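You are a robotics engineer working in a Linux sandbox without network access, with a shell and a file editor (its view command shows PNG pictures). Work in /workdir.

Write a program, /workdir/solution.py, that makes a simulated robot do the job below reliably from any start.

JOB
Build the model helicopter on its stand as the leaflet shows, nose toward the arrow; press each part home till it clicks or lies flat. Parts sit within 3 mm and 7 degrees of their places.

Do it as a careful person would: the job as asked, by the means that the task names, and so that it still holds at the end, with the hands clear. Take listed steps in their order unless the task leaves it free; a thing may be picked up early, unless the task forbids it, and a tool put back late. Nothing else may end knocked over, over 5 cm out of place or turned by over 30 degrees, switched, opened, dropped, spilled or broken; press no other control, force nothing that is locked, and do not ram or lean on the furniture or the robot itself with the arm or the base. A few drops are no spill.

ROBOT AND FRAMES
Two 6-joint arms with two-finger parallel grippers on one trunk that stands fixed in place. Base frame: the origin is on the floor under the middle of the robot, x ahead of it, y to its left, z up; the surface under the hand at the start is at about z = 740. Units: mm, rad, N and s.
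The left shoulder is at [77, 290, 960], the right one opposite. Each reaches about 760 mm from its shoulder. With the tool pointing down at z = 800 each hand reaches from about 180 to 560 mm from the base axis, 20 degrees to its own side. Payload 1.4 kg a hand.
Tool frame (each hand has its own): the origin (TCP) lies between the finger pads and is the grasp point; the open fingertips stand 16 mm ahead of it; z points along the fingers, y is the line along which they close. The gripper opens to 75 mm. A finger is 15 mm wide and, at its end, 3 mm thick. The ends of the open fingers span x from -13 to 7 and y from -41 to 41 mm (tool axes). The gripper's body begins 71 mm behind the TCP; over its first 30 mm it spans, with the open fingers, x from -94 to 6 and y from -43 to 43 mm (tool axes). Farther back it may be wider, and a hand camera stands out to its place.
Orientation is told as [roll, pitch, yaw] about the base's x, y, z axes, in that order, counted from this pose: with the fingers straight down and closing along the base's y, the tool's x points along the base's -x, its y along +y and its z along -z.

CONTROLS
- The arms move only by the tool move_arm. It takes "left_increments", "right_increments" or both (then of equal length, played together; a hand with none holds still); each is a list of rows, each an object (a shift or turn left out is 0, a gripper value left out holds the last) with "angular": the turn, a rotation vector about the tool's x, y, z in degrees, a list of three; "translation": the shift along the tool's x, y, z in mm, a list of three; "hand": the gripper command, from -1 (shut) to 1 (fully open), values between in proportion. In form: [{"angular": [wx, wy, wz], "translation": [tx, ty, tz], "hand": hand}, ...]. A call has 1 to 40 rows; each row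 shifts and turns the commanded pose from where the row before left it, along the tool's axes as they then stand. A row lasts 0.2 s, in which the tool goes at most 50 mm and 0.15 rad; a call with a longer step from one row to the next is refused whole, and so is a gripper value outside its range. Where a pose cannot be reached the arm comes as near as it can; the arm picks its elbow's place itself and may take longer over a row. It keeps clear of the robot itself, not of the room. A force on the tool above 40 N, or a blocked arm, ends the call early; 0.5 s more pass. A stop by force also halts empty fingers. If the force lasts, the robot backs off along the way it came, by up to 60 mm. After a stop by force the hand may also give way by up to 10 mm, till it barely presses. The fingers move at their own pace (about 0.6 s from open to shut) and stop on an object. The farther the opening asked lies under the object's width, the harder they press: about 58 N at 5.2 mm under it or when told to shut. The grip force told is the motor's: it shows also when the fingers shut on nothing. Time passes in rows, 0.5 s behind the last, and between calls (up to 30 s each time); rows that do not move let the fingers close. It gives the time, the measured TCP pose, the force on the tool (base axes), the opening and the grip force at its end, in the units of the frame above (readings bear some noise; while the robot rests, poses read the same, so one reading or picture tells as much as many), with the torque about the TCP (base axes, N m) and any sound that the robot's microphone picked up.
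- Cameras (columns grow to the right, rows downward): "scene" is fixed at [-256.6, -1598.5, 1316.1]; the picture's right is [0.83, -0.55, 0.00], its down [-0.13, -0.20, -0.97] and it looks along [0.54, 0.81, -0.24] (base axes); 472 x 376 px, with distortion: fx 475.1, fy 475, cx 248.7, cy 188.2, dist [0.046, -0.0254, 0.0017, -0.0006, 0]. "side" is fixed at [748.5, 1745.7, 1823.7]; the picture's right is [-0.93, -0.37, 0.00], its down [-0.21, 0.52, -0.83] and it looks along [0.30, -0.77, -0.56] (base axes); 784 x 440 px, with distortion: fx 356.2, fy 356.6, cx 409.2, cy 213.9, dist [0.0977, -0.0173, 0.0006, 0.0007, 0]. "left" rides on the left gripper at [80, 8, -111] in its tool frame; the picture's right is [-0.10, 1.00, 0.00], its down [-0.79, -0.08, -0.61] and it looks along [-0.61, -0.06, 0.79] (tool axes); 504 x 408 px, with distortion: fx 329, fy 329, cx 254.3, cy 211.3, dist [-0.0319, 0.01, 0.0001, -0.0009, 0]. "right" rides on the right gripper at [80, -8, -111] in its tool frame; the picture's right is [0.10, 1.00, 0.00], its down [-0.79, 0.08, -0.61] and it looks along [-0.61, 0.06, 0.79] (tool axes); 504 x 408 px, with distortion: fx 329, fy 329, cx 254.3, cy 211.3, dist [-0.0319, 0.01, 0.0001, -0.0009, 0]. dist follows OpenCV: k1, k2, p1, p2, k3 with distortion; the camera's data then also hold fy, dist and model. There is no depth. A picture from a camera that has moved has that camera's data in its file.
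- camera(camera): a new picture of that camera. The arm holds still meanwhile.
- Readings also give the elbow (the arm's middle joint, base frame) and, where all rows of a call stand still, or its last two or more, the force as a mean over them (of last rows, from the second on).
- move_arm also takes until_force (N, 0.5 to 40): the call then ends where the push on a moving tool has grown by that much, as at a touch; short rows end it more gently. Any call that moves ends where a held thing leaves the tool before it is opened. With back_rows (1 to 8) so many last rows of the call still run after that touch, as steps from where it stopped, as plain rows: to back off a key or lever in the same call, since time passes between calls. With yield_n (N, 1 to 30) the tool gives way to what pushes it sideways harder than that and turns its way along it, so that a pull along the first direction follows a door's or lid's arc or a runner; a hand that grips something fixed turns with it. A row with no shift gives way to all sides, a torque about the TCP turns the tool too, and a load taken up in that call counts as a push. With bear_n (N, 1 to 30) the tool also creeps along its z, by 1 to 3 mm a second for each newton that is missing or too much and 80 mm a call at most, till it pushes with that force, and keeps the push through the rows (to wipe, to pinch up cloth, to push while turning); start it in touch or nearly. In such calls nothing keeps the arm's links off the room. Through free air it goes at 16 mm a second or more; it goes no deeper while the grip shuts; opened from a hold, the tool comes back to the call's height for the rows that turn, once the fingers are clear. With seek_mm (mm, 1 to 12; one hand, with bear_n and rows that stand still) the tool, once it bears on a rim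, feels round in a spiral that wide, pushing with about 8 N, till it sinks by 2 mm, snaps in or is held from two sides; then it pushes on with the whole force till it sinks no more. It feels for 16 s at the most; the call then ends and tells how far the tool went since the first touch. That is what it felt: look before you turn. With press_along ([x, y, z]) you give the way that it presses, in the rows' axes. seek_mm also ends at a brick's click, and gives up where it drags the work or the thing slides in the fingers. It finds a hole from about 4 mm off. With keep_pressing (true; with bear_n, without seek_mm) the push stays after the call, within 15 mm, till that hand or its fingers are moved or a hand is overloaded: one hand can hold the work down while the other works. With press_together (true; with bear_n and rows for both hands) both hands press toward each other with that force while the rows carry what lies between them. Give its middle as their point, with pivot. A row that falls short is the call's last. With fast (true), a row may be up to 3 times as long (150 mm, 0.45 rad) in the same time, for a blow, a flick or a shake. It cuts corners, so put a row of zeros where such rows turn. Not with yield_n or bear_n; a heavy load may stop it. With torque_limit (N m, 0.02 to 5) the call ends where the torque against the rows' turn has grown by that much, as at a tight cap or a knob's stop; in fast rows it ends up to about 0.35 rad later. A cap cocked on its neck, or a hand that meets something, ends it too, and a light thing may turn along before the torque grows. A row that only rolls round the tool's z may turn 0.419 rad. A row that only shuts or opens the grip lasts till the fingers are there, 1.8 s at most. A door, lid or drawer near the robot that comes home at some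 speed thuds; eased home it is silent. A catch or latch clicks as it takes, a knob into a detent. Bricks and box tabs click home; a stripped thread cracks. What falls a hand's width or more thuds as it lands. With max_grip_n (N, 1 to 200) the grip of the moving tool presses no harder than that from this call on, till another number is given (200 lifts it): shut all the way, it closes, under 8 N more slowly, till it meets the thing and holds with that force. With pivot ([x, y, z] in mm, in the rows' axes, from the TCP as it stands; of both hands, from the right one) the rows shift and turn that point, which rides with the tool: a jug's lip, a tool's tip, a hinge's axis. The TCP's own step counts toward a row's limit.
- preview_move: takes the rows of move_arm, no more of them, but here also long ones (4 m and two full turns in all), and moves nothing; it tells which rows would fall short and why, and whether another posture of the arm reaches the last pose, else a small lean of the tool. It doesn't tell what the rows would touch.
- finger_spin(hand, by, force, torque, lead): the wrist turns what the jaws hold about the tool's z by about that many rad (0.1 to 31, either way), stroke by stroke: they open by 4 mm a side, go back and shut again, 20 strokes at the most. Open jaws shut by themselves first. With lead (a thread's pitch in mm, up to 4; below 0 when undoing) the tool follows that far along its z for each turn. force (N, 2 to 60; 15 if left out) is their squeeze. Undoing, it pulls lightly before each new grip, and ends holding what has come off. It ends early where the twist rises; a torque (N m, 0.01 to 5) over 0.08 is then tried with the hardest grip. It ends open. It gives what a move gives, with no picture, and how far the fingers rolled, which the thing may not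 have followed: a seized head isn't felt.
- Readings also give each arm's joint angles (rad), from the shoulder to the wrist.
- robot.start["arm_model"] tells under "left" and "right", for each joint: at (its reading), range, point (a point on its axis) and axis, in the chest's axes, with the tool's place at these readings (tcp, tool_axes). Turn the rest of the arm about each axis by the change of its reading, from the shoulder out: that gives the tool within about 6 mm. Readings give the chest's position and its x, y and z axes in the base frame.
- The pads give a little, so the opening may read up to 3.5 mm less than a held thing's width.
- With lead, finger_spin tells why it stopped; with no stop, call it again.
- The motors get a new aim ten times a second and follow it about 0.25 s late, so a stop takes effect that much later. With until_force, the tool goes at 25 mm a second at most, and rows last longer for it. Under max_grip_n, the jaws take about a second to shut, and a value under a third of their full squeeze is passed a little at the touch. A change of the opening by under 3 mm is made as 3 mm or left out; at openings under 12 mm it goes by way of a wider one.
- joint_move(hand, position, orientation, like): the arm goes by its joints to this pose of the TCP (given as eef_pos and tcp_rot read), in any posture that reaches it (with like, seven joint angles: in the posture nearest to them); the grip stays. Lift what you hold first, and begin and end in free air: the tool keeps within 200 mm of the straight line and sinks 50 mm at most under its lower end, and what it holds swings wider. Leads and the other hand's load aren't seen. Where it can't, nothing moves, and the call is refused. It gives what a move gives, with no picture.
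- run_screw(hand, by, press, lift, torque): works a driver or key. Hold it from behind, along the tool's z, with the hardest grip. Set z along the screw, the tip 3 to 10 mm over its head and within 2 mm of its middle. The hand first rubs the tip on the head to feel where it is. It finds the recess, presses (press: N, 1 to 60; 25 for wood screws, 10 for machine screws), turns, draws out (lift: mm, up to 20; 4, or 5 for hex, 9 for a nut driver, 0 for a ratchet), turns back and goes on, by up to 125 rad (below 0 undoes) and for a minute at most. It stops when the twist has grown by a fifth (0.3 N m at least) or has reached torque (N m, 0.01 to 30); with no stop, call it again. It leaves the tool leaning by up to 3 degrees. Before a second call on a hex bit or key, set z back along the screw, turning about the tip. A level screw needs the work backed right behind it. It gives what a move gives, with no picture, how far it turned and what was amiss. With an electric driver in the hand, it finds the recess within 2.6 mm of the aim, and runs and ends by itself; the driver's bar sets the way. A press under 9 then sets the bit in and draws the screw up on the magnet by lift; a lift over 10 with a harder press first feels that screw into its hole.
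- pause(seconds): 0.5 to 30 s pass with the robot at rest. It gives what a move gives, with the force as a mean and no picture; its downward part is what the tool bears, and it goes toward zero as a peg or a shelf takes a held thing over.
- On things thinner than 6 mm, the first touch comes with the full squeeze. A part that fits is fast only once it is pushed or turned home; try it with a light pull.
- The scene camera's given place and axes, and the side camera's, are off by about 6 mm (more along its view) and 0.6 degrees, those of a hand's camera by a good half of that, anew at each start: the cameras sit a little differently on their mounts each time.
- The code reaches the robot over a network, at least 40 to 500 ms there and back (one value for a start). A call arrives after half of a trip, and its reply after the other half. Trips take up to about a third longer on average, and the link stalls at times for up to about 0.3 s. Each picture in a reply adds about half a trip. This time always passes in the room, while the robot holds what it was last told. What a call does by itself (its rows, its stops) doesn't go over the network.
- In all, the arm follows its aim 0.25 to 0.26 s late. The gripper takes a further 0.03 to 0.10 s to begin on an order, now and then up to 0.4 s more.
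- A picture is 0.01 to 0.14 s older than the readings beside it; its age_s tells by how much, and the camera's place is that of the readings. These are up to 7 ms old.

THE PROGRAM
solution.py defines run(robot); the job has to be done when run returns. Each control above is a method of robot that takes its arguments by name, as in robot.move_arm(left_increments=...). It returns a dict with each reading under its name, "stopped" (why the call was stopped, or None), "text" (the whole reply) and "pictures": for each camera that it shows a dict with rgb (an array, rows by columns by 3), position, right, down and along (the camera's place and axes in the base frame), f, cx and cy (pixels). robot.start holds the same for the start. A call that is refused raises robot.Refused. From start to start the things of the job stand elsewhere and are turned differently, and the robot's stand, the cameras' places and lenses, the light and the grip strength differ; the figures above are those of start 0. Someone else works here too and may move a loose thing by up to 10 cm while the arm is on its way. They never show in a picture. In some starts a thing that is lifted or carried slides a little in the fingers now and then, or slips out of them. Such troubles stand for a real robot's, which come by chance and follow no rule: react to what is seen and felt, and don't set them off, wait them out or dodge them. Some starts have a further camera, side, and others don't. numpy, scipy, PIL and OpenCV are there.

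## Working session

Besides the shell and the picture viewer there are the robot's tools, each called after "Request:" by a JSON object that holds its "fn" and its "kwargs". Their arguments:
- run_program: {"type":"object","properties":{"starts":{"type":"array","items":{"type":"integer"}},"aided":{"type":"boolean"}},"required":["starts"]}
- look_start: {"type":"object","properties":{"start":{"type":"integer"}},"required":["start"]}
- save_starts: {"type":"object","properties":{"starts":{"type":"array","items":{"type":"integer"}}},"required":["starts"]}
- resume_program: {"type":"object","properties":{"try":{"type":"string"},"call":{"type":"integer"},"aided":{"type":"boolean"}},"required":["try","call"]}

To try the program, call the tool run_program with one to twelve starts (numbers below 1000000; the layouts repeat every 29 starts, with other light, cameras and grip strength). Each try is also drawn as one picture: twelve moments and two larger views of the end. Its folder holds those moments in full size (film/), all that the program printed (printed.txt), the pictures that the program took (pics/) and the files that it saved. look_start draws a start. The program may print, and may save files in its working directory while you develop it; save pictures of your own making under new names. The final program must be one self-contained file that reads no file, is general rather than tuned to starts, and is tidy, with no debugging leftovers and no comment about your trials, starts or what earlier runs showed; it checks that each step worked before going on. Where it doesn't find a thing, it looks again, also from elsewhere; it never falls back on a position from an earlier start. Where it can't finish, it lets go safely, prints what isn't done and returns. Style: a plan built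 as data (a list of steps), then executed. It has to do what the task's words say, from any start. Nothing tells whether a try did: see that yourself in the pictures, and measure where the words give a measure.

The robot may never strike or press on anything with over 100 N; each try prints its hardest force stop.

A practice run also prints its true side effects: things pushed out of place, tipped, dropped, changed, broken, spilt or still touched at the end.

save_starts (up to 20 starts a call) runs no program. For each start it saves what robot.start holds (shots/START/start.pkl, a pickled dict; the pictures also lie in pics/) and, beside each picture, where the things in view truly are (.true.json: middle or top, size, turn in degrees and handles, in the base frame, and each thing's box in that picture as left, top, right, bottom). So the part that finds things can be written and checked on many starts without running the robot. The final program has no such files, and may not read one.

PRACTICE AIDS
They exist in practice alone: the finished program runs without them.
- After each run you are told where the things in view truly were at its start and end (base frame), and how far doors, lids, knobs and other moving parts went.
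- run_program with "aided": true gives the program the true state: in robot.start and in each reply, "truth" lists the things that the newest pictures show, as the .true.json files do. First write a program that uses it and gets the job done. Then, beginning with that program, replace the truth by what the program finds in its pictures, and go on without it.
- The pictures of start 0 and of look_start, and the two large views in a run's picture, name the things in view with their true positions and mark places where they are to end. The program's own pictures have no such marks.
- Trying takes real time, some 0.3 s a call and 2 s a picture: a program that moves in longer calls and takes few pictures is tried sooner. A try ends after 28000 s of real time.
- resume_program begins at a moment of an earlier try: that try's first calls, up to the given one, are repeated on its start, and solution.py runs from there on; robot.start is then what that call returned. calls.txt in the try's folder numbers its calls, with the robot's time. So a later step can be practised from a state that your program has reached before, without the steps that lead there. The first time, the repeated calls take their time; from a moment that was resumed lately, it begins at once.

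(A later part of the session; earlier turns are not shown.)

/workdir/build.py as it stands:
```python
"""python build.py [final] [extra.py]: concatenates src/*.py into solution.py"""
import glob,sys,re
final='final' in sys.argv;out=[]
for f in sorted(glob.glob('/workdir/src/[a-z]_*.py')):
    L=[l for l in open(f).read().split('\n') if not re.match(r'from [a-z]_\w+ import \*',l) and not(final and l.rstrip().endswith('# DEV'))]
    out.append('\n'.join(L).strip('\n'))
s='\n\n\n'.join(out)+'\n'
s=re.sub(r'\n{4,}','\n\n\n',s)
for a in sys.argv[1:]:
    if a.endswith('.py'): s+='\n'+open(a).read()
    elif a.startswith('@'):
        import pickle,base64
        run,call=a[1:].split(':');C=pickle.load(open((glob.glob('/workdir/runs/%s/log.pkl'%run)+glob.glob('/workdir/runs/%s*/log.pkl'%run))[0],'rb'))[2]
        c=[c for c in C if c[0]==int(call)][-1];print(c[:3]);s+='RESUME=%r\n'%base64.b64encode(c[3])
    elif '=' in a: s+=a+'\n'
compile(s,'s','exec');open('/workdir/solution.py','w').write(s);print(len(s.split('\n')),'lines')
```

```bash
cd /workdir && wc -l src/*.py && cat src/b_arm.py && cat src/i_hand.py
```

```text
   244 src/a_geometry.py
    76 src/b_arm.py
   239 src/c_parts.py
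   263 src/d_vision.py
    98 src/e_calibration.py
   157 src/f_world.py
   244 src/g_planner.py
   268 src/h_sight.py
   280 src/i_hand.py
   115 src/j_fitting.py
   471 src/k_job.py
    34 src/z_dev.py
  2489 total
from a_geometry import *
# ---------------------------------------------------------------- the arms

SIDE = {"left": 1.0, "right": -1.0}
FINGERS_DOWN = np.diag([-1.0, 1.0, -1.0])
JOINT_LOW = np.array([-2.58, -1.53, 0.35, -1.53, 0.1, -2.05])
JOINT_HIGH = np.array([3.01, 2.05, 3.05, 1.53, 3.0, 2.05])
UPPER_ARM, FOREARM, WRIST, WRIST_TO_TCP = 264.0, np.array([245.0, 0, 60.0]), 74.0, np.array([44.0, 0, 166.3])
CAMERA_MOUNT = {"left": twist([-0.4959, -0.5483, 1.603, 80.1, 8.2, -110.8]),
                "right": twist([-0.5327, -0.4844, 1.4168, 80.4, -7.9, -112.2])}


def shoulder(side):
    return np.array([60.0, 300.0 * SIDE[side], 960.0])


def chain(side, q):
    """The tool's pose, and a point on each joint's axis with that axis."""
    s = SIDE[side]
    A = rz(-s * q[0])
    B = A @ ry(q[1] + q[2] + q[3] - np.pi)
    C = B @ rx(s * (q[4] - np.pi / 2))
    R = C @ rz(s * q[5]) @ FINGERS_DOWN
    links = [shoulder(side), 20 * A[:, 0], UPPER_ARM * A @ ry(q[1])[:, 2], A @ ry(q[1] + q[2] - np.pi / 2) @ FOREARM,
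             -WRIST * B[:, 2], np.zeros(3)]
    points = np.cumsum(links, axis=0)
    axes = np.array([-s * UP, A[:, 1], A[:, 1], A[:, 1], s * B[:, 0], s * C[:, 2]])
    return pose(R, points[-1] + R @ WRIST_TO_TCP), points, axes


def forward(side, q):
    return chain(side, q)[0]


def backward(side, T):
    """Joint angles for tool poses (any number at once), and how far each set is inside its limits."""
    s, R = SIDE[side], T[..., :3, :3]
    x, y, z = np.moveaxis(T[..., :3, 3] - R @ WRIST_TO_TCP - shoulder(side), -1, 0)
    a = np.arctan2(y, x)
    M = R @ FINGERS_DOWN
    ahead, aside = (np.cos(a)[..., None] * M[..., 0, :] + np.sin(a)[..., None] * M[..., 1, :],
                    np.cos(a)[..., None] * M[..., 1, :] - np.sin(a)[..., None] * M[..., 0, :])
    b = np.arctan2(ahead[..., 2], M[..., 2, 2])
    r, z, fore = np.hypot(x, y) - 20 + WRIST * np.sin(b), z + WRIST * np.cos(b), norm(FOREARM)
    k = (r * r + z * z - UPPER_ARM ** 2 - fore ** 2) / (2 * UPPER_ARM * fore)
    bend = np.arccos(np.clip(k, -1, 1))
    q2 = np.arctan2(r, z) - np.arctan2(fore * np.sin(bend), UPPER_ARM + fore * np.cos(bend))
    q3 = bend + np.arctan2(FOREARM[2], FOREARM[0])
    q = np.stack([-s * a, q2, q3, b + np.pi - q2 - q3, np.pi / 2 - s * np.arcsin(np.clip(aside[..., 2], -1, 1)),
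                  s * np.arctan2(aside[..., 0], aside[..., 1])], -1)
    return q, np.minimum(np.minimum(q - JOINT_LOW, JOINT_HIGH - q).min(-1), 2 * (0.97 - k))


def within_limits(q):
    return np.clip(q, JOINT_LOW + (0.02, 0.02, 0.12, 0.02, 0.02, 0.02), JOINT_HIGH - 0.02)


def leeway(side, q):
    """How far each joint is inside its limits, and the wrist ahead of the shoulder's upright axis (in metres)."""
    points = chain(side, q)[1]
    return np.r_[np.minimum(q - JOINT_LOW, JOINT_HIGH - q), (points[-1] - points[0]) @ unit(points[1] - points[0]) / 1000]


def wrist_corners(side, tools):
    """The outline from above of the wrist's housing, for any number of tool poses."""
    middle = tools[..., :3, 3] - tools[..., :3, :3] @ WRIST_TO_TCP
    out = unit((middle - shoulder(side)) * (1, 1, 0))
    return np.stack([middle + a * out + b * np.cross(UP, out) for a in (0, 90) for b in (-48, 48)], -2)


def weight_on_joints(q):
    """The arm's own weight on each joint, in proportion."""
    _, upper, fore, hand, lean, _ = np.moveaxis(q, -1, 0)
    hand = upper + fore + hand - np.pi
    fore = np.cos(upper + fore - np.pi / 2 - 0.24) - 0.3 * np.sin(hand)
    return np.stack([0 * fore, np.sin(upper) + 0.6 * fore, fore, -np.sin(hand), -np.cos(hand) * np.cos(lean), 0 * fore], -1)
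from h_sight import *
# ---------------------------------------------------------------- moving a hand

PARKED = np.array([-0.7, -0.3, 2.0, 1.3, np.pi / 2, 0])
GRIP_FORCE, TOUCH = 40, 2.1
STIFFNESS = np.array([75, 75, 70, 10, 10, 8]) * 1000.0  # N mm / rad, joint by joint


class Trouble(Exception):
    """A move did not go as planned."""


class Dropped(Exception):
    """The part has left the fingers."""


class Hand:
    def __init__(self, robot, side, world):
        self.robot, self.side, self.world, self.cal = robot, side, world, world.cal
        self.held, self.parked, self.bias = None, False, np.zeros(6)
        self.table = table_colour([robot.start["pictures"][side]["rgb"]])
        self.note(robot.start)
        self.aim = self.q

    def note(self, reply):
        side = self.side
        R = Rotation.from_euler("xyz", reply[side + "_tcp_rot"]).as_matrix() @ FINGERS_DOWN
        self.q = backward(side, pose(R, reply[side + "_eef_pos"]))[0] + self.bias
        self.tangled = np.abs(np.delete(reply[side + "_joint angles"], 2) - self.q).max() > 0.6
        self.opening = max(0.0, reply[side + "_gripper_width"])
        self.force = np.array(reply.get(side + "_mean force", reply[side + "_contact_force"]))
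        self.stopped, self.short = reply.get("stopped"), "out of reach" in reply["text"]
        heard = "".join(line for line in reply["text"].splitlines() if line.startswith("heard"))
        self.world.clicks += heard.count("snap") - heard.count("pop")
        CLOCK[0] = reply["time"]  # DEV
        for line in reply["text"].split("\n"):  # DEV
            if line and not line.startswith(("left_", "right_", "left joints", "right joints", "time", "chest", "head", "stops so far")): log("   >", line.replace("out of reach, approached as far as the arm can", "OOR")[:200].split("; the commanded")[0])  # DEV

    @property
    def T(self):
        return self.cal.tool(self.side, self.q)

    def call(self, control, **arguments):
        try:
            self.note(control(**arguments))
        except self.robot.Refused as refusal:
            raise Trouble("a move was refused: %s" % refusal)
        if self.held and "left the tool" in (self.stopped or ""):
            raise Dropped("the part has left the fingers")

    def play(self, rows, **options):
        for first in range(0, len(rows), 40):
            self.call(self.robot.move_arm, **{self.side + "_increments": rows[first:first + 40]}, **options)
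            if self.stopped or self.short:
                return

    def follow(self, postures, pace=45.0, start=None, wait=2, **options):
        """Goes in straight lines through the poses of these joint readings, by so many mm a row."""
        rows, last = [], forward(self.side, self.q if start is None else start)
        for goal in (forward(self.side, q) for q in postures):
            way, start = untwist(inv(last) @ goal), last
            count = int(max(norm(way[3:]) / pace, norm(way[:3]) / (0.0031 * pace))) + 1
            for i in range(count):
                step = untwist(inv(last) @ start @ twist(way * (i + 1) / count))
                rows.append({"angular": (step[:3] / DEG).tolist(), "translation": step[3:].tolist()})
                last = last @ twist(step)
        self.parked = False
        self.play(rows + [{}] * wait, **options)
        self.aim = self.q if self.stopped else self.q - self.give(self.force) if self.short else postures[-1]

    def posture(self, T):
        return np.clip(self.cal.reading(self.side, T)[0], JOINT_LOW, JOINT_HIGH)

    def line(self, T, pace=12.0, **options):
        self.follow([self.posture(T)], pace, **options)

    def miss(self, T):
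        return (T - self.T)[:3, 3]

    def home_in(self, T, across, upright):
        """Corrects for the joints' give until the tool is this near to a pose."""
        for _ in range(5):
            miss = self.miss(T)
            near = norm(miss[:2]) < across and abs(miss[2]) < upright and norm(untwist(inv(self.T) @ T)[:3]) < 0.8 * DEG
            if near or self.force[2] > 5:
                break
            self.line(lifted(T, -0.4 * miss[2]))

    def reach(self, T):
        """Brings the empty hand down from over a tool pose, in steps; tells whether nothing was in its way."""
        self.home_in(backed(T, HOVER), 1.5, 6)
        for height in (20, 11, 3):
            if self.force[2] < 5:
                self.line(backed(T, height), 5)
        self.home_in(T, 1.2, 1.2)
        log("down", self.miss(T), self.stopped, self.force)  # DEV
        if self.force[2] > 5:
            self.line(backed(self.T, self.force[2] - 2))
        return norm(self.miss(T)) < 4.5

    def bodies(self, q, opening):
        T = self.cal.tool(self.side, q)
        return [(gripper(round(opening)), T)] + ([(self.held.kind.shape, T @ inv(self.held.grip))] if self.held else [])

    def outline(self, q, opening):
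        bodies = self.bodies(q, opening)
        return np.vstack([move(T, shape.vertices) for shape, T in bodies] + [wrist_corners(self.side, bodies[0][1])])

    def gap(self, q, opening):
        return min(self.world.gap(shape, T, 22) for shape, T in self.bodies(q, opening))

    def raised(self, q, height, inward):
        """A posture like q with everything above a height, drawn toward the shoulder by a share of the rise."""
        T, rise = forward(self.side, q), max(0, height - self.outline(q, self.opening)[:, 2].min())
        back = unit((shoulder(self.side) - T[:3, 3]) * (1, 1, 0))
        q = backward(self.side, shift(*(rise * (UP + inward * back))) @ T)[0] if rise else q
        return within_limits(q)

    def route(self, goal, opening):
        """Postures from here to a goal by way of two others: the lowest way that keeps clear of everything."""
        world, dice = self.world, np.random.default_rng(0)
        ends = [(forward(self.side, q)[:3, 3], self.gap(q, opening), self.outline(q, opening)[:, 2].min())
                for q in (self.q, goal)]
        crowding = max(world.crowding(self.outline(q, opening)) for q in (self.q, goal))
        least_leeway = np.minimum(leeway(self.side, self.q), leeway(self.side, goal)).clip(None, 0.12)

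        def postures(corners):
            corners = [self.q, *corners, goal]
            return np.vstack([np.linspace(a, b, int(np.abs((b - a) * (1.6, 1.6, 1.3, 1, 1, 1)).max() / 0.075) + 2)[1:]
                              for a, b in zip(corners, corners[1:])])

        def cheaper(best, corners, cost):
            for q in postures(corners):
                if cost >= best[0]:
                    return best
                points, place = self.outline(q, opening), forward(self.side, q)[:3, 3]
                wanted = min([22] + [there + 0.15 * norm(place - end) - 1.5 for end, there, _ in ends])
                floor = min([world.safe_height - 12] + [low + 0.4 * norm((place - end)[:2]) - 4 for end, _, low in ends])
                cost += (max(0, wanted - self.gap(q, opening)) / 3) ** 2 + (max(0, floor - points[:, 2].min()) / 10) ** 2
                cost += 0.2 * max(0, world.crowding(points) - crowding)
                cost += np.maximum(0, least_leeway - leeway(self.side, q)) ** 2 @ (20, 20, 20, 20, 20, 20, 1000)
            return (cost, corners) if cost < best[0] else best

        best = np.inf, []
        for height, inward in product(np.arange(world.safe_height, TABLE + 260, 35), (0.1, 0.6, 1.3)):
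            if best[0] > 0.1 + (height - world.safe_height) / 400:
                corners = np.array([self.raised(q, height, inward) for q in (self.q, goal)])
                best = cheaper(best, corners, (height - world.safe_height) / 400)
        first = best[0]  # DEV
        for _ in range(150):
            if best[0] > 1.2:
                change = dice.normal(size=(2, 6)) * (0.15, 0.15, 0.15, 0.25, 0.25, 0.5) * dice.random((2, 1))
                best = cheaper(best, within_limits(best[1] + change), 0.5)
        if first > 1.2: log("route cost", first, best[0])  # DEV
        return list(postures(best[1]))

    def untangle(self):
        """Brings an arm that has got into another posture than the planned ones back to its parking place."""
        T = forward(self.side, PARKED)
        angles = Rotation.from_matrix(T[:3, :3] @ FINGERS_DOWN).as_euler("xyz")
        log("untangle")  # DEV
        self.call(self.robot.joint_move, hand=self.side, position=T[:3, 3].tolist(), orientation=angles.tolist(),
                  like=np.insert(PARKED, 2, 0).tolist())

    def travel(self, T, opening=None):
        """Goes through free air to a tool pose; the empty fingers take an opening."""
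        goal, opening = self.posture(T), self.opening if self.held or opening is None else opening
        if opening < self.opening - 3:
            self.open(opening)
        for near in (12, 25, 25):
            if self.tangled:
                self.untangle()
            direct = norm(self.miss(T)) < near and np.abs(goal - self.q).max() < near / 80
            self.follow([goal] if direct else self.route(goal, self.opening), 20 if direct else 45)
            there = not self.stopped and (direct or norm(self.miss(T)) < 5)
            if there or self.stopped:
                break
        if not there:
            self.world.blocked.append((self.side, T))
            raise Trouble("the %s hand cannot get to where it is needed" % self.side)
        if opening > self.opening + 3:
            self.open(opening)

    def beside(self, T):
        """A tool pose a little above and beside another, from which the camera sees another background."""
        q = self.posture(T)
        q = self.raised(q, self.outline(q, self.opening)[:, 2].min() + 30, 0.4)
        aside = max((q + (turn, 0, 0, 0, 0, 0) for turn in (-0.05, 0.05)), key=lambda q: self.gap(q, self.opening))
        return self.cal.tool(self.side, aside)

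    def stages(self, T):
        """The poses on the way down to a tool pose: first one at which the hand is above all loose parts, if there is room."""
        q = self.raised(self.posture(T), TABLE + 58, 0.1)
        high = self.cal.tool(self.side, q)
        return [high, T] if high[2, 3] > T[2, 3] + 12 and self.gap(q, self.widest(T) or 25) > 8 else [T]

    def widest(self, T):
        """The widest opening, for the best view, that leaves room round the fingers at a tool pose."""
        return next((opening for opening in (75, 55, 40) if self.world.gap(gripper(opening), T, 7) >= 7
                     and hull_points(T, opening)[:, 2].min() > TABLE + 7), None)

    def retreat(self):
        """Draws the open hand off a part and opens it wide for a look."""
        self.line(backed(self.T, HOVER))
        if (self.widest(self.T) or 0) > self.opening + 3:
            self.open(self.widest(self.T))

    def park(self):
        if not self.parked:
            self.travel(self.cal.tool(self.side, PARKED))
            self.parked = True

    def open(self, width, wait=0):
        self.play([{"hand": float(np.clip(width / 37.5 - 1, -1, 1))}] + [{}] * wait)

    def shut(self):
        self.play([{"hand": -1.0}], max_grip_n=GRIP_FORCE)

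    def release(self, margin):
        """Lets go of the held part; one that can roll first comes to rest between the fingers."""
        width, rolls, self.held = self.held.width, self.held.kind.folds == ROUND and abs((self.T @ inv(self.held.grip))[2, 2]) < 0.7, None
        if rolls:
            self.open(width + 5, wait=10)
        self.open(width + margin)

    def picture(self):
        """A picture from the hand at rest; the hand's readings are brought into line with the camera's."""
        for _ in range(4):
            data = self.robot.camera(camera=self.side)["pictures"][self.side]
            picture = Picture(data, self.side, self.opening, self.table, self.held)
            if norm((forward(self.side, picture.q) - forward(self.side, self.q - self.bias))[:3, 3]) < 1.8:
                break
            log("moving")  # DEV
            self.note(self.robot.pause(seconds=0.5))
        self.bias, self.aim, self.q = self.bias + picture.q - self.q, self.aim + picture.q - self.q, picture.q
        picture.number = len(SHOTS); SHOTS.append(dict(truth=self.robot.truth, data=dict(data), side=self.side, opening=self.opening, table=self.table, time=CLOCK[0])); keep(SHOTS)  # DEV
        return picture

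    def give(self, force):
        """How far the soft joints must be aimed beyond their readings for the held part's foot to push with a force."""
        T, points, axes = chain(self.side, self.q)
        foot = T @ inv(self.held.grip) if self.held else T
        return np.cross(axes, foot[:3, 3] - points) @ force / STIFFNESS

    def lower(self, tool, floor, steer=True):
        """Goes down toward a tool pose in short steps, till the load bears or the hand is this high over the pose."""
        for _ in range(30):
            if self.force[2] > TOUCH or -self.miss(tool)[2] < floor:
                break
            if steer and self.force[2] < 1:
                self.aim = self.q
            level = min(self.cal.tool(self.side, q)[2, 3] for q in (self.q, self.aim)) - 2.8
            self.follow([self.posture(lifted(tool, level - tool[2, 3]))], 3, self.aim)

    def lean(self, T, force, pace=4.0):
        """Aims at a tool pose and, beyond it, at a push with a force."""
        self.follow([self.posture(T) + self.give(force)], pace, self.aim)

    def bear(self, force):
        """Brings the downward push up to a force, and eases any push to the side."""
        self.follow([self.aim + self.give((self.force - force * UP) * (0.4, 0.4, 1))], 5.0, self.aim, 3)

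    def drag(self, T):
        """Slides what the hand holds over the table, till the tool is near a pose or meets more than friction."""
        for _ in range(8):
            self.follow([self.aim + 0.7 * (self.posture(T) - self.q) + self.give(0.5 * self.force[2] * UP)], 4.0, self.aim)
            log("drag", self.miss(T), self.force)  # DEV
            if norm(self.miss(T)[:2]) < 5 or norm(self.force) > 18:
                break
        self.relax()

    def relax(self):
        """Brings the arm's aim back to where the tool is, so that it no longer pushes."""
        for _ in range(3):
            self.follow([self.q], 8.0, self.aim)
            if self.force[2] < 2.5:
                break
SHOTS = []  # DEV
def keep(shots):  # DEV
    with open("rgb%03d.pkl" % ((len(shots) - 1) // 50 * 50), "ab") as f: pickle.dump([shots[-1]["data"].pop("rgb")], f)  # DEV
```

```bash
cd /workdir && cat e9.py; tail -60 runs/044_start82/log.txt | cut -c1-220
```

```text
_note = Hand.note
def note(self, reply):
    _note(self, reply)
    log("      q", np.array2string(self.q, precision=2), "read", np.array2string(np.delete(reply[self.side + "_joint angles"], 2), precision=2), self.T[:3, 3], self.force, [l[:300] for l in reply["text"].split("\n") if "commanded" in l])
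Hand.note = note
def stop(self, *a): raise SystemExit
Builder.leave = stop
  358       q [ 0.39  1.09  0.93  0.73  1.47 -0.15] read [ 0.39  1.09  0.93  0.73  1.46 -0.15] [567.   53.8 794.6] [-3.3  1.5  0.3] []
  360       q [ 0.4   1.11  0.93  0.72  1.46 -0.15] read [ 0.4   1.11  0.93  0.72  1.46 -0.14] [566.9  52.9 786.2] [-0.6  0.1  0.3] []
  361       q [ 0.4   1.12  0.94  0.7   1.47 -0.14] read [ 0.4   1.12  0.94  0.69  1.46 -0.14] [567.4  52.4 779.5] [0.2 0.2 0.1] []
  363       q [ 0.4   1.12  0.96  0.68  1.47 -0.14] read [ 0.4   1.12  0.96  0.68  1.46 -0.14] [564.2  54.5 773. ] [-0.8  0.4 -0.1] []
  364       q [ 0.4   1.13  0.95  0.67  1.47 -0.14] read [ 0.4   1.12  0.96  0.67  1.46 -0.14] [566.7  53.3 772.1] [ 0.7  0.  -0.2] []
  365       q [ 0.39  1.12  0.96  0.68  1.47 -0.14] read [ 0.39  1.12  0.95  0.68  1.46 -0.14] [565.8  54.4 772.1] [-0.6  0.2 -0.5] []
  367       q [ 0.39  1.13  0.94  0.69  1.46 -0.15] read [ 0.39  1.13  0.94  0.69  1.46 -0.14] [567.8  53.8 775. ] [-2.1  0.9  0.3] []
  368       q [ 0.4   1.13  0.95  0.68  1.47 -0.15] read [ 0.4   1.12  0.96  0.68  1.46 -0.14] [565.2  53.6 771.9] [ 3.1 -0.9 -0.6] []
  368 down [1.4 0.2 2.9] None [ 3.1 -0.9 -0.6]
  370       q [ 0.4   1.12  0.96  0.67  1.47 -0.14] read [ 0.4   1.12  0.97  0.67  1.46 -0.14] [564.9  53.8 772. ] [ 1.3 -0.6  0.4] []
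  370 shut [ 1.7 -0.1  2.7] width 12.6 13.8 [ 1.3 -0.6  0.4]
  370 grip [ 0.   0.2 -0.   2.8  0.   1.7] q 0.74 886 [(np.float64(0.74), 886), (np.float64(0.74), 888)]
  372       q [ 0.4   1.08  0.93  0.74  1.46 -0.14] read [ 0.4   1.08  0.93  0.75  1.46 -0.14] [563.9  54.2 798.2] [ 0.3  0.5 -1.2] []
  372 CHECK 154
  372 == frame l+24w12
  375       q [0.72 0.94 0.94 0.9  1.68 0.35] read [0.72 0.94 0.94 0.9  1.68 0.35] [457.3 -72.3 861.7] [ 0.6 -0.5 -0.4] []
  378       q [0.77 1.02 0.88 0.87 1.69 0.35] read [0.77 1.02 0.88 0.87 1.69 0.35] [447.8 -99.8 838.5] [ 0.8 -0.5  0.1] []
  379       q [0.77 1.03 0.9  0.86 1.69 0.35] read [0.78 1.03 0.89 0.86 1.69 0.35] [445.5 -98.5 828. ] [-1.5  1.4 -0.5] []
  379    held q 0.71 0.71 892 [-0.1  0.6 -0.4  0.2 -0.  -0.7]
  379    model [ 0.1  0.1  0.1 -0.9  0.   0.4] q 0.72 627
  379    locate landing gear [-0.1 -0.4 -0.   0.2 -0.1  0.3] q 0.7 296
  381       q [0.77 1.03 0.92 0.84 1.68 0.35] read [0.77 1.03 0.91 0.84 1.68 0.35] [444.7 -98.6 825. ] [ 1.8 -1.6 -0.1] []
  383       q [0.77 1.03 0.91 0.84 1.68 0.35] read [0.77 1.03 0.91 0.84 1.68 0.35] [445.5 -98.4 824.5] [-0.9  0.8  0.1] []
  384       q [0.77 1.03 0.93 0.82 1.68 0.36] read [0.77 1.03 0.93 0.82 1.68 0.36] [446.2 -99.9 822.4] [ 0.8 -1.4 -0. ] []
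  386       q [0.77 1.05 0.9  0.84 1.68 0.36] read [0.77 1.05 0.9  0.84 1.68 0.36] [445.5 -99.8 820.1] [-2.6  2.8 -0.4] []
  387       q [0.77 1.05 0.91 0.83 1.68 0.35] read [0.77 1.05 0.92 0.83 1.68 0.35] [446.5 -98.6 818.3] [ 0.3 -0.4  0.2] []
  388       q [0.77 1.04 0.93 0.81 1.68 0.36] read [0.77 1.04 0.93 0.81 1.68 0.35] [446.4 -99.2 815.3] [ 1.4 -1.6  1. ] []
  390       q [0.77 1.04 0.93 0.8  1.69 0.36] read [0.77 1.04 0.93 0.81 1.68 0.35] [446.6 -99.2 815. ] [ 0.  -0.   2.6] []
  390 land [ 0.4  0.1 -0.1] [ 1.1 -0.3  2.3] h 3.0 F [ 0.  -0.   2.6]
  393       q [0.77 1.04 0.95 0.79 1.69 0.36] read [0.77 1.04 0.95 0.79 1.69 0.35] [446.1 -98.2 813.7] [-0.3  0.7  7. ] []
  395       q [0.77 1.04 0.94 0.8  1.69 0.35] read [0.77 1.04 0.94 0.8  1.69 0.36] [446.2 -97.8 813.4] [-1.3  1.1  7.3] []
  395 press 8 [ 0.4  0.3 -0. ] [0.8 1.1 0.7] h 2.58 F [-1.3  1.1  7.3]
  398       q [0.77 1.04 0.95 0.8  1.69 0.36] read [0.78 1.04 0.95 0.79 1.69 0.36] [445.4 -96.8 812.2] [ 0.  -0.3 14. ] []
  398 press 13 [0.4 0.4 0.1] [-0.1  2.3 -0.4] h 3.06 F [ 0.  -0.3 14. ]
  400    > heard: snap
  400       q [0.77 1.04 0.95 0.8  1.69 0.36] read [0.78 1.05 0.95 0.81 1.69 0.36] [444.3 -96.  810.2] [-0.9  0.8 17.3] []
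  400 press 18 [0.1 0.8 0.1] [-1.4  3.3 -2.4] h 1.9 F [-0.9  0.8 17.3]
  404       q [0.77 1.03 0.96 0.78 1.69 0.37] read [0.77 1.03 0.96 0.78 1.69 0.37] [446.5 -98.1 813.7] [0.3 0.2 0.1] []
  404 relaxed [ 0.7 -0.2  0.6] [1.2 0.7 1. ] h 1.0 F [0.3 0.2 0.1]
  405       q [0.77 1.04 0.96 0.79 1.69 0.36] read [0.77 1.04 0.95 0.79 1.69 0.36] [445.8 -97.2 812.6] [-1.7  1.4  0.5] []
  407       q [0.77 1.02 0.9  0.87 1.69 0.36] read [0.77 1.02 0.9  0.88 1.69 0.36] [443.4 -94.2 832.6] [ 1.4 -1.  -0.4] []
  408       q [0.77 1.02 0.9  0.88 1.69 0.36] read [0.77 1.02 0.9  0.88 1.69 0.36] [443.8 -94.8 835.2] [ 0.1 -0.2 -0.3] []
  408 CHECK 174
  408 == motor r+0w18 r+0w18 l+45w18 l-45w18
  428       q [-0.46 -0.19  1.93  1.22  1.58  0.06] read [-0.46 -0.18  1.93  1.22  1.58  0.06] [271.6 397.6 995.9] [ 1.6 -1.6  0.8] []
  430       q [-0.7  -0.31  2.    1.3   1.57  0.01] read [-0.7  -0.3   2.    1.3   1.57  0.01] [211.9 421.2 999.8] [0.5 0.1 0.3] []
  438       q [ 0.09  0.99  1.01  1.1   1.5  -0.52] read [ 0.09  0.99  1.01  1.1   1.5  -0.52] [ 508.6 -288.1  815. ] [-2.9  0.1  0.6] []
  440       q [ 0.09  1.03  1.04  1.03  1.49 -0.52] read [ 0.09  1.03  1.02  1.04  1.49 -0.52] [ 511.7 -284.1  791.7] [-0.6  0.1  0.8] []
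  443       q [ 0.09  1.03  1.04  1.03  1.49 -0.52] read [ 0.09  1.04  1.03  1.03  1.49 -0.52] [ 510.2 -283.8  787.7] [-0.3 -0.1 -0.2] []
  444       q [ 0.09  1.04  1.05  1.02  1.49 -0.52] read [ 0.09  1.04  1.04  1.02  1.49 -0.52] [ 511.  -282.7  784.8] [ 0.9 -0.2  0.2] []
  446       q [ 0.09  1.05  1.07  0.97  1.49 -0.51] read [ 0.09  1.05  1.07  0.97  1.49 -0.51] [ 510.5 -283.3  770.7] [0.9 0.2 0.1] []
  447       q [ 0.09  1.07  1.07  0.97  1.49 -0.51] read [ 0.09  1.07  1.06  0.97  1.49 -0.51] [ 510.4 -283.8  765.5] [-3.  -0.4  0.4] []
  449       q [ 0.09  1.07  1.07  0.96  1.49 -0.51] read [ 0.09  1.08  1.06  0.96  1.49 -0.51] [ 510.7 -283.7  762.1] [0.6 0.2 0.4] []
  449 down [-0.4  0.  -1. ] None [0.6 0.2 0.4]
  450       q [ 0.09  1.07  1.08  0.95  1.49 -0.52] read [ 0.09  1.07  1.07  0.95  1.5  -0.52] [ 509.9 -284.   759.3] [1.3 0.2 0.1] []
  450 shut [0.4 0.3 1.9] width 17.9 18 [1.3 0.2 0.1]
  450 grip [ 0.   0.2  0.1  1.  -0.   2.1] q 0.77 106 [(np.float64(0.77), 106), (np.float64(0.78), 106)]
  452       q [ 0.09  1.03  1.05  1.02  1.49 -0.51] read [ 0.09  1.03  1.05  1.03  1.49 -0.51] [ 507.6 -285.1  785.3] [ 0.1 -0.4 -0.8] []
  452 CHECK 188
  452 == motor r+0w17 l+45w18 l-45w18
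```

```bash
cd /workdir && python build.py final && python -m py_compile solution.py && grep -nE "truth|pickle|open\(\"|# DEV|log\(" solution.py | head; wc -l solution.py; cp solution.py old/final_045.py
```

```text
2390 lines
569:    logs = np.log(np.vstack([image[:len(image) // 2:3, ::3].reshape(-1, 3) for image in images]) + 8.0)
610:            logs = np.log(self.rgb + 8) - self.table
2389 solution.py
```

Request:
{"fn": "run_program", "kwargs": {"starts": [100]}}

```text
start 100: the program ran to its end; ended at 1669 s after 824 calls; force stops 0; side effects: none; picture: runs/045_start100/film.png
truly, at the start (base frame, mm): building stand middle [422.0, -118.0, 749.0], turned -76.0 degrees; flight battery middle [512.0, 356.0, 749.0], turned 13.0 degrees; swashplate middle [617.0, -161.0, 746.0], turned -118.0 degrees; lower rotor middle [621.0, 34.0, 747.0], turned -91.0 degrees; rotor spacer middle [479.0, -277.0, 749.0], turned -167.0 degrees; upper rotor middle [657.0, -330.0, 747.0], turned 101.0 degrees; landing gear middle [447.0, 97.0, 757.0], turned -80.0 degrees; helicopter frame middle [554.0, 108.0, 758.0], turned -88.0 degrees; motor middle [523.0, -211.0, 749.0], turned 81.0 degrees; motor middle [557.0, -299.0, 749.0], turned 16.0 degrees; main shaft middle [271.0, -238.0, 756.0], turned 63.0 degrees; receiver middle [513.0, -461.0, 749.0], turned -124.0 degrees; tail boom middle [343.0, -406.0, 757.0], turned -140.0 degrees; canopy middle [314.0, 114.0, 761.0], turned 143.0 degrees; flybar middle [570.0, -123.0, 749.0], turned -90.0 degrees; shaft block middle [572.0, -380.0, 755.0], turned -90.0 degrees
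truly, at the end (base frame, mm): building stand middle [422.0, -118.0, 749.0], turned -76.0 degrees; flight battery middle [402.0, -49.0, 797.0], turned -74.0 degrees; swashplate middle [422.0, -118.0, 838.0], turned 35.0 degrees; lower rotor middle [422.0, -118.0, 851.0], turned 166.0 degrees; rotor spacer middle [422.0, -118.0, 867.0], turned -36.0 degrees; upper rotor middle [422.0, -118.0, 883.0], turned -101.0 degrees; landing gear middle [422.0, -118.0, 769.0], turned -75.0 degrees; helicopter frame middle [421.0, -113.0, 798.0], turned -74.0 degrees; motor middle [414.0, -90.0, 806.0], turned 152.0 degrees; motor middle [430.0, -146.0, 806.0], turned -104.0 degrees; main shaft middle [422.0, -118.0, 846.0], turned 149.0 degrees; receiver middle [439.0, -176.0, 797.0], turned -74.0 degrees; tail boom middle [463.0, -258.0, 813.0], turned -73.0 degrees; canopy middle [397.0, -30.0, 810.0], turned -75.0 degrees; flybar middle [422.0, -118.0, 900.0], turned -75.0 degrees; shaft block middle [572.0, -380.0, 755.0], turned -90.0 degrees
The helicopter is built.
```

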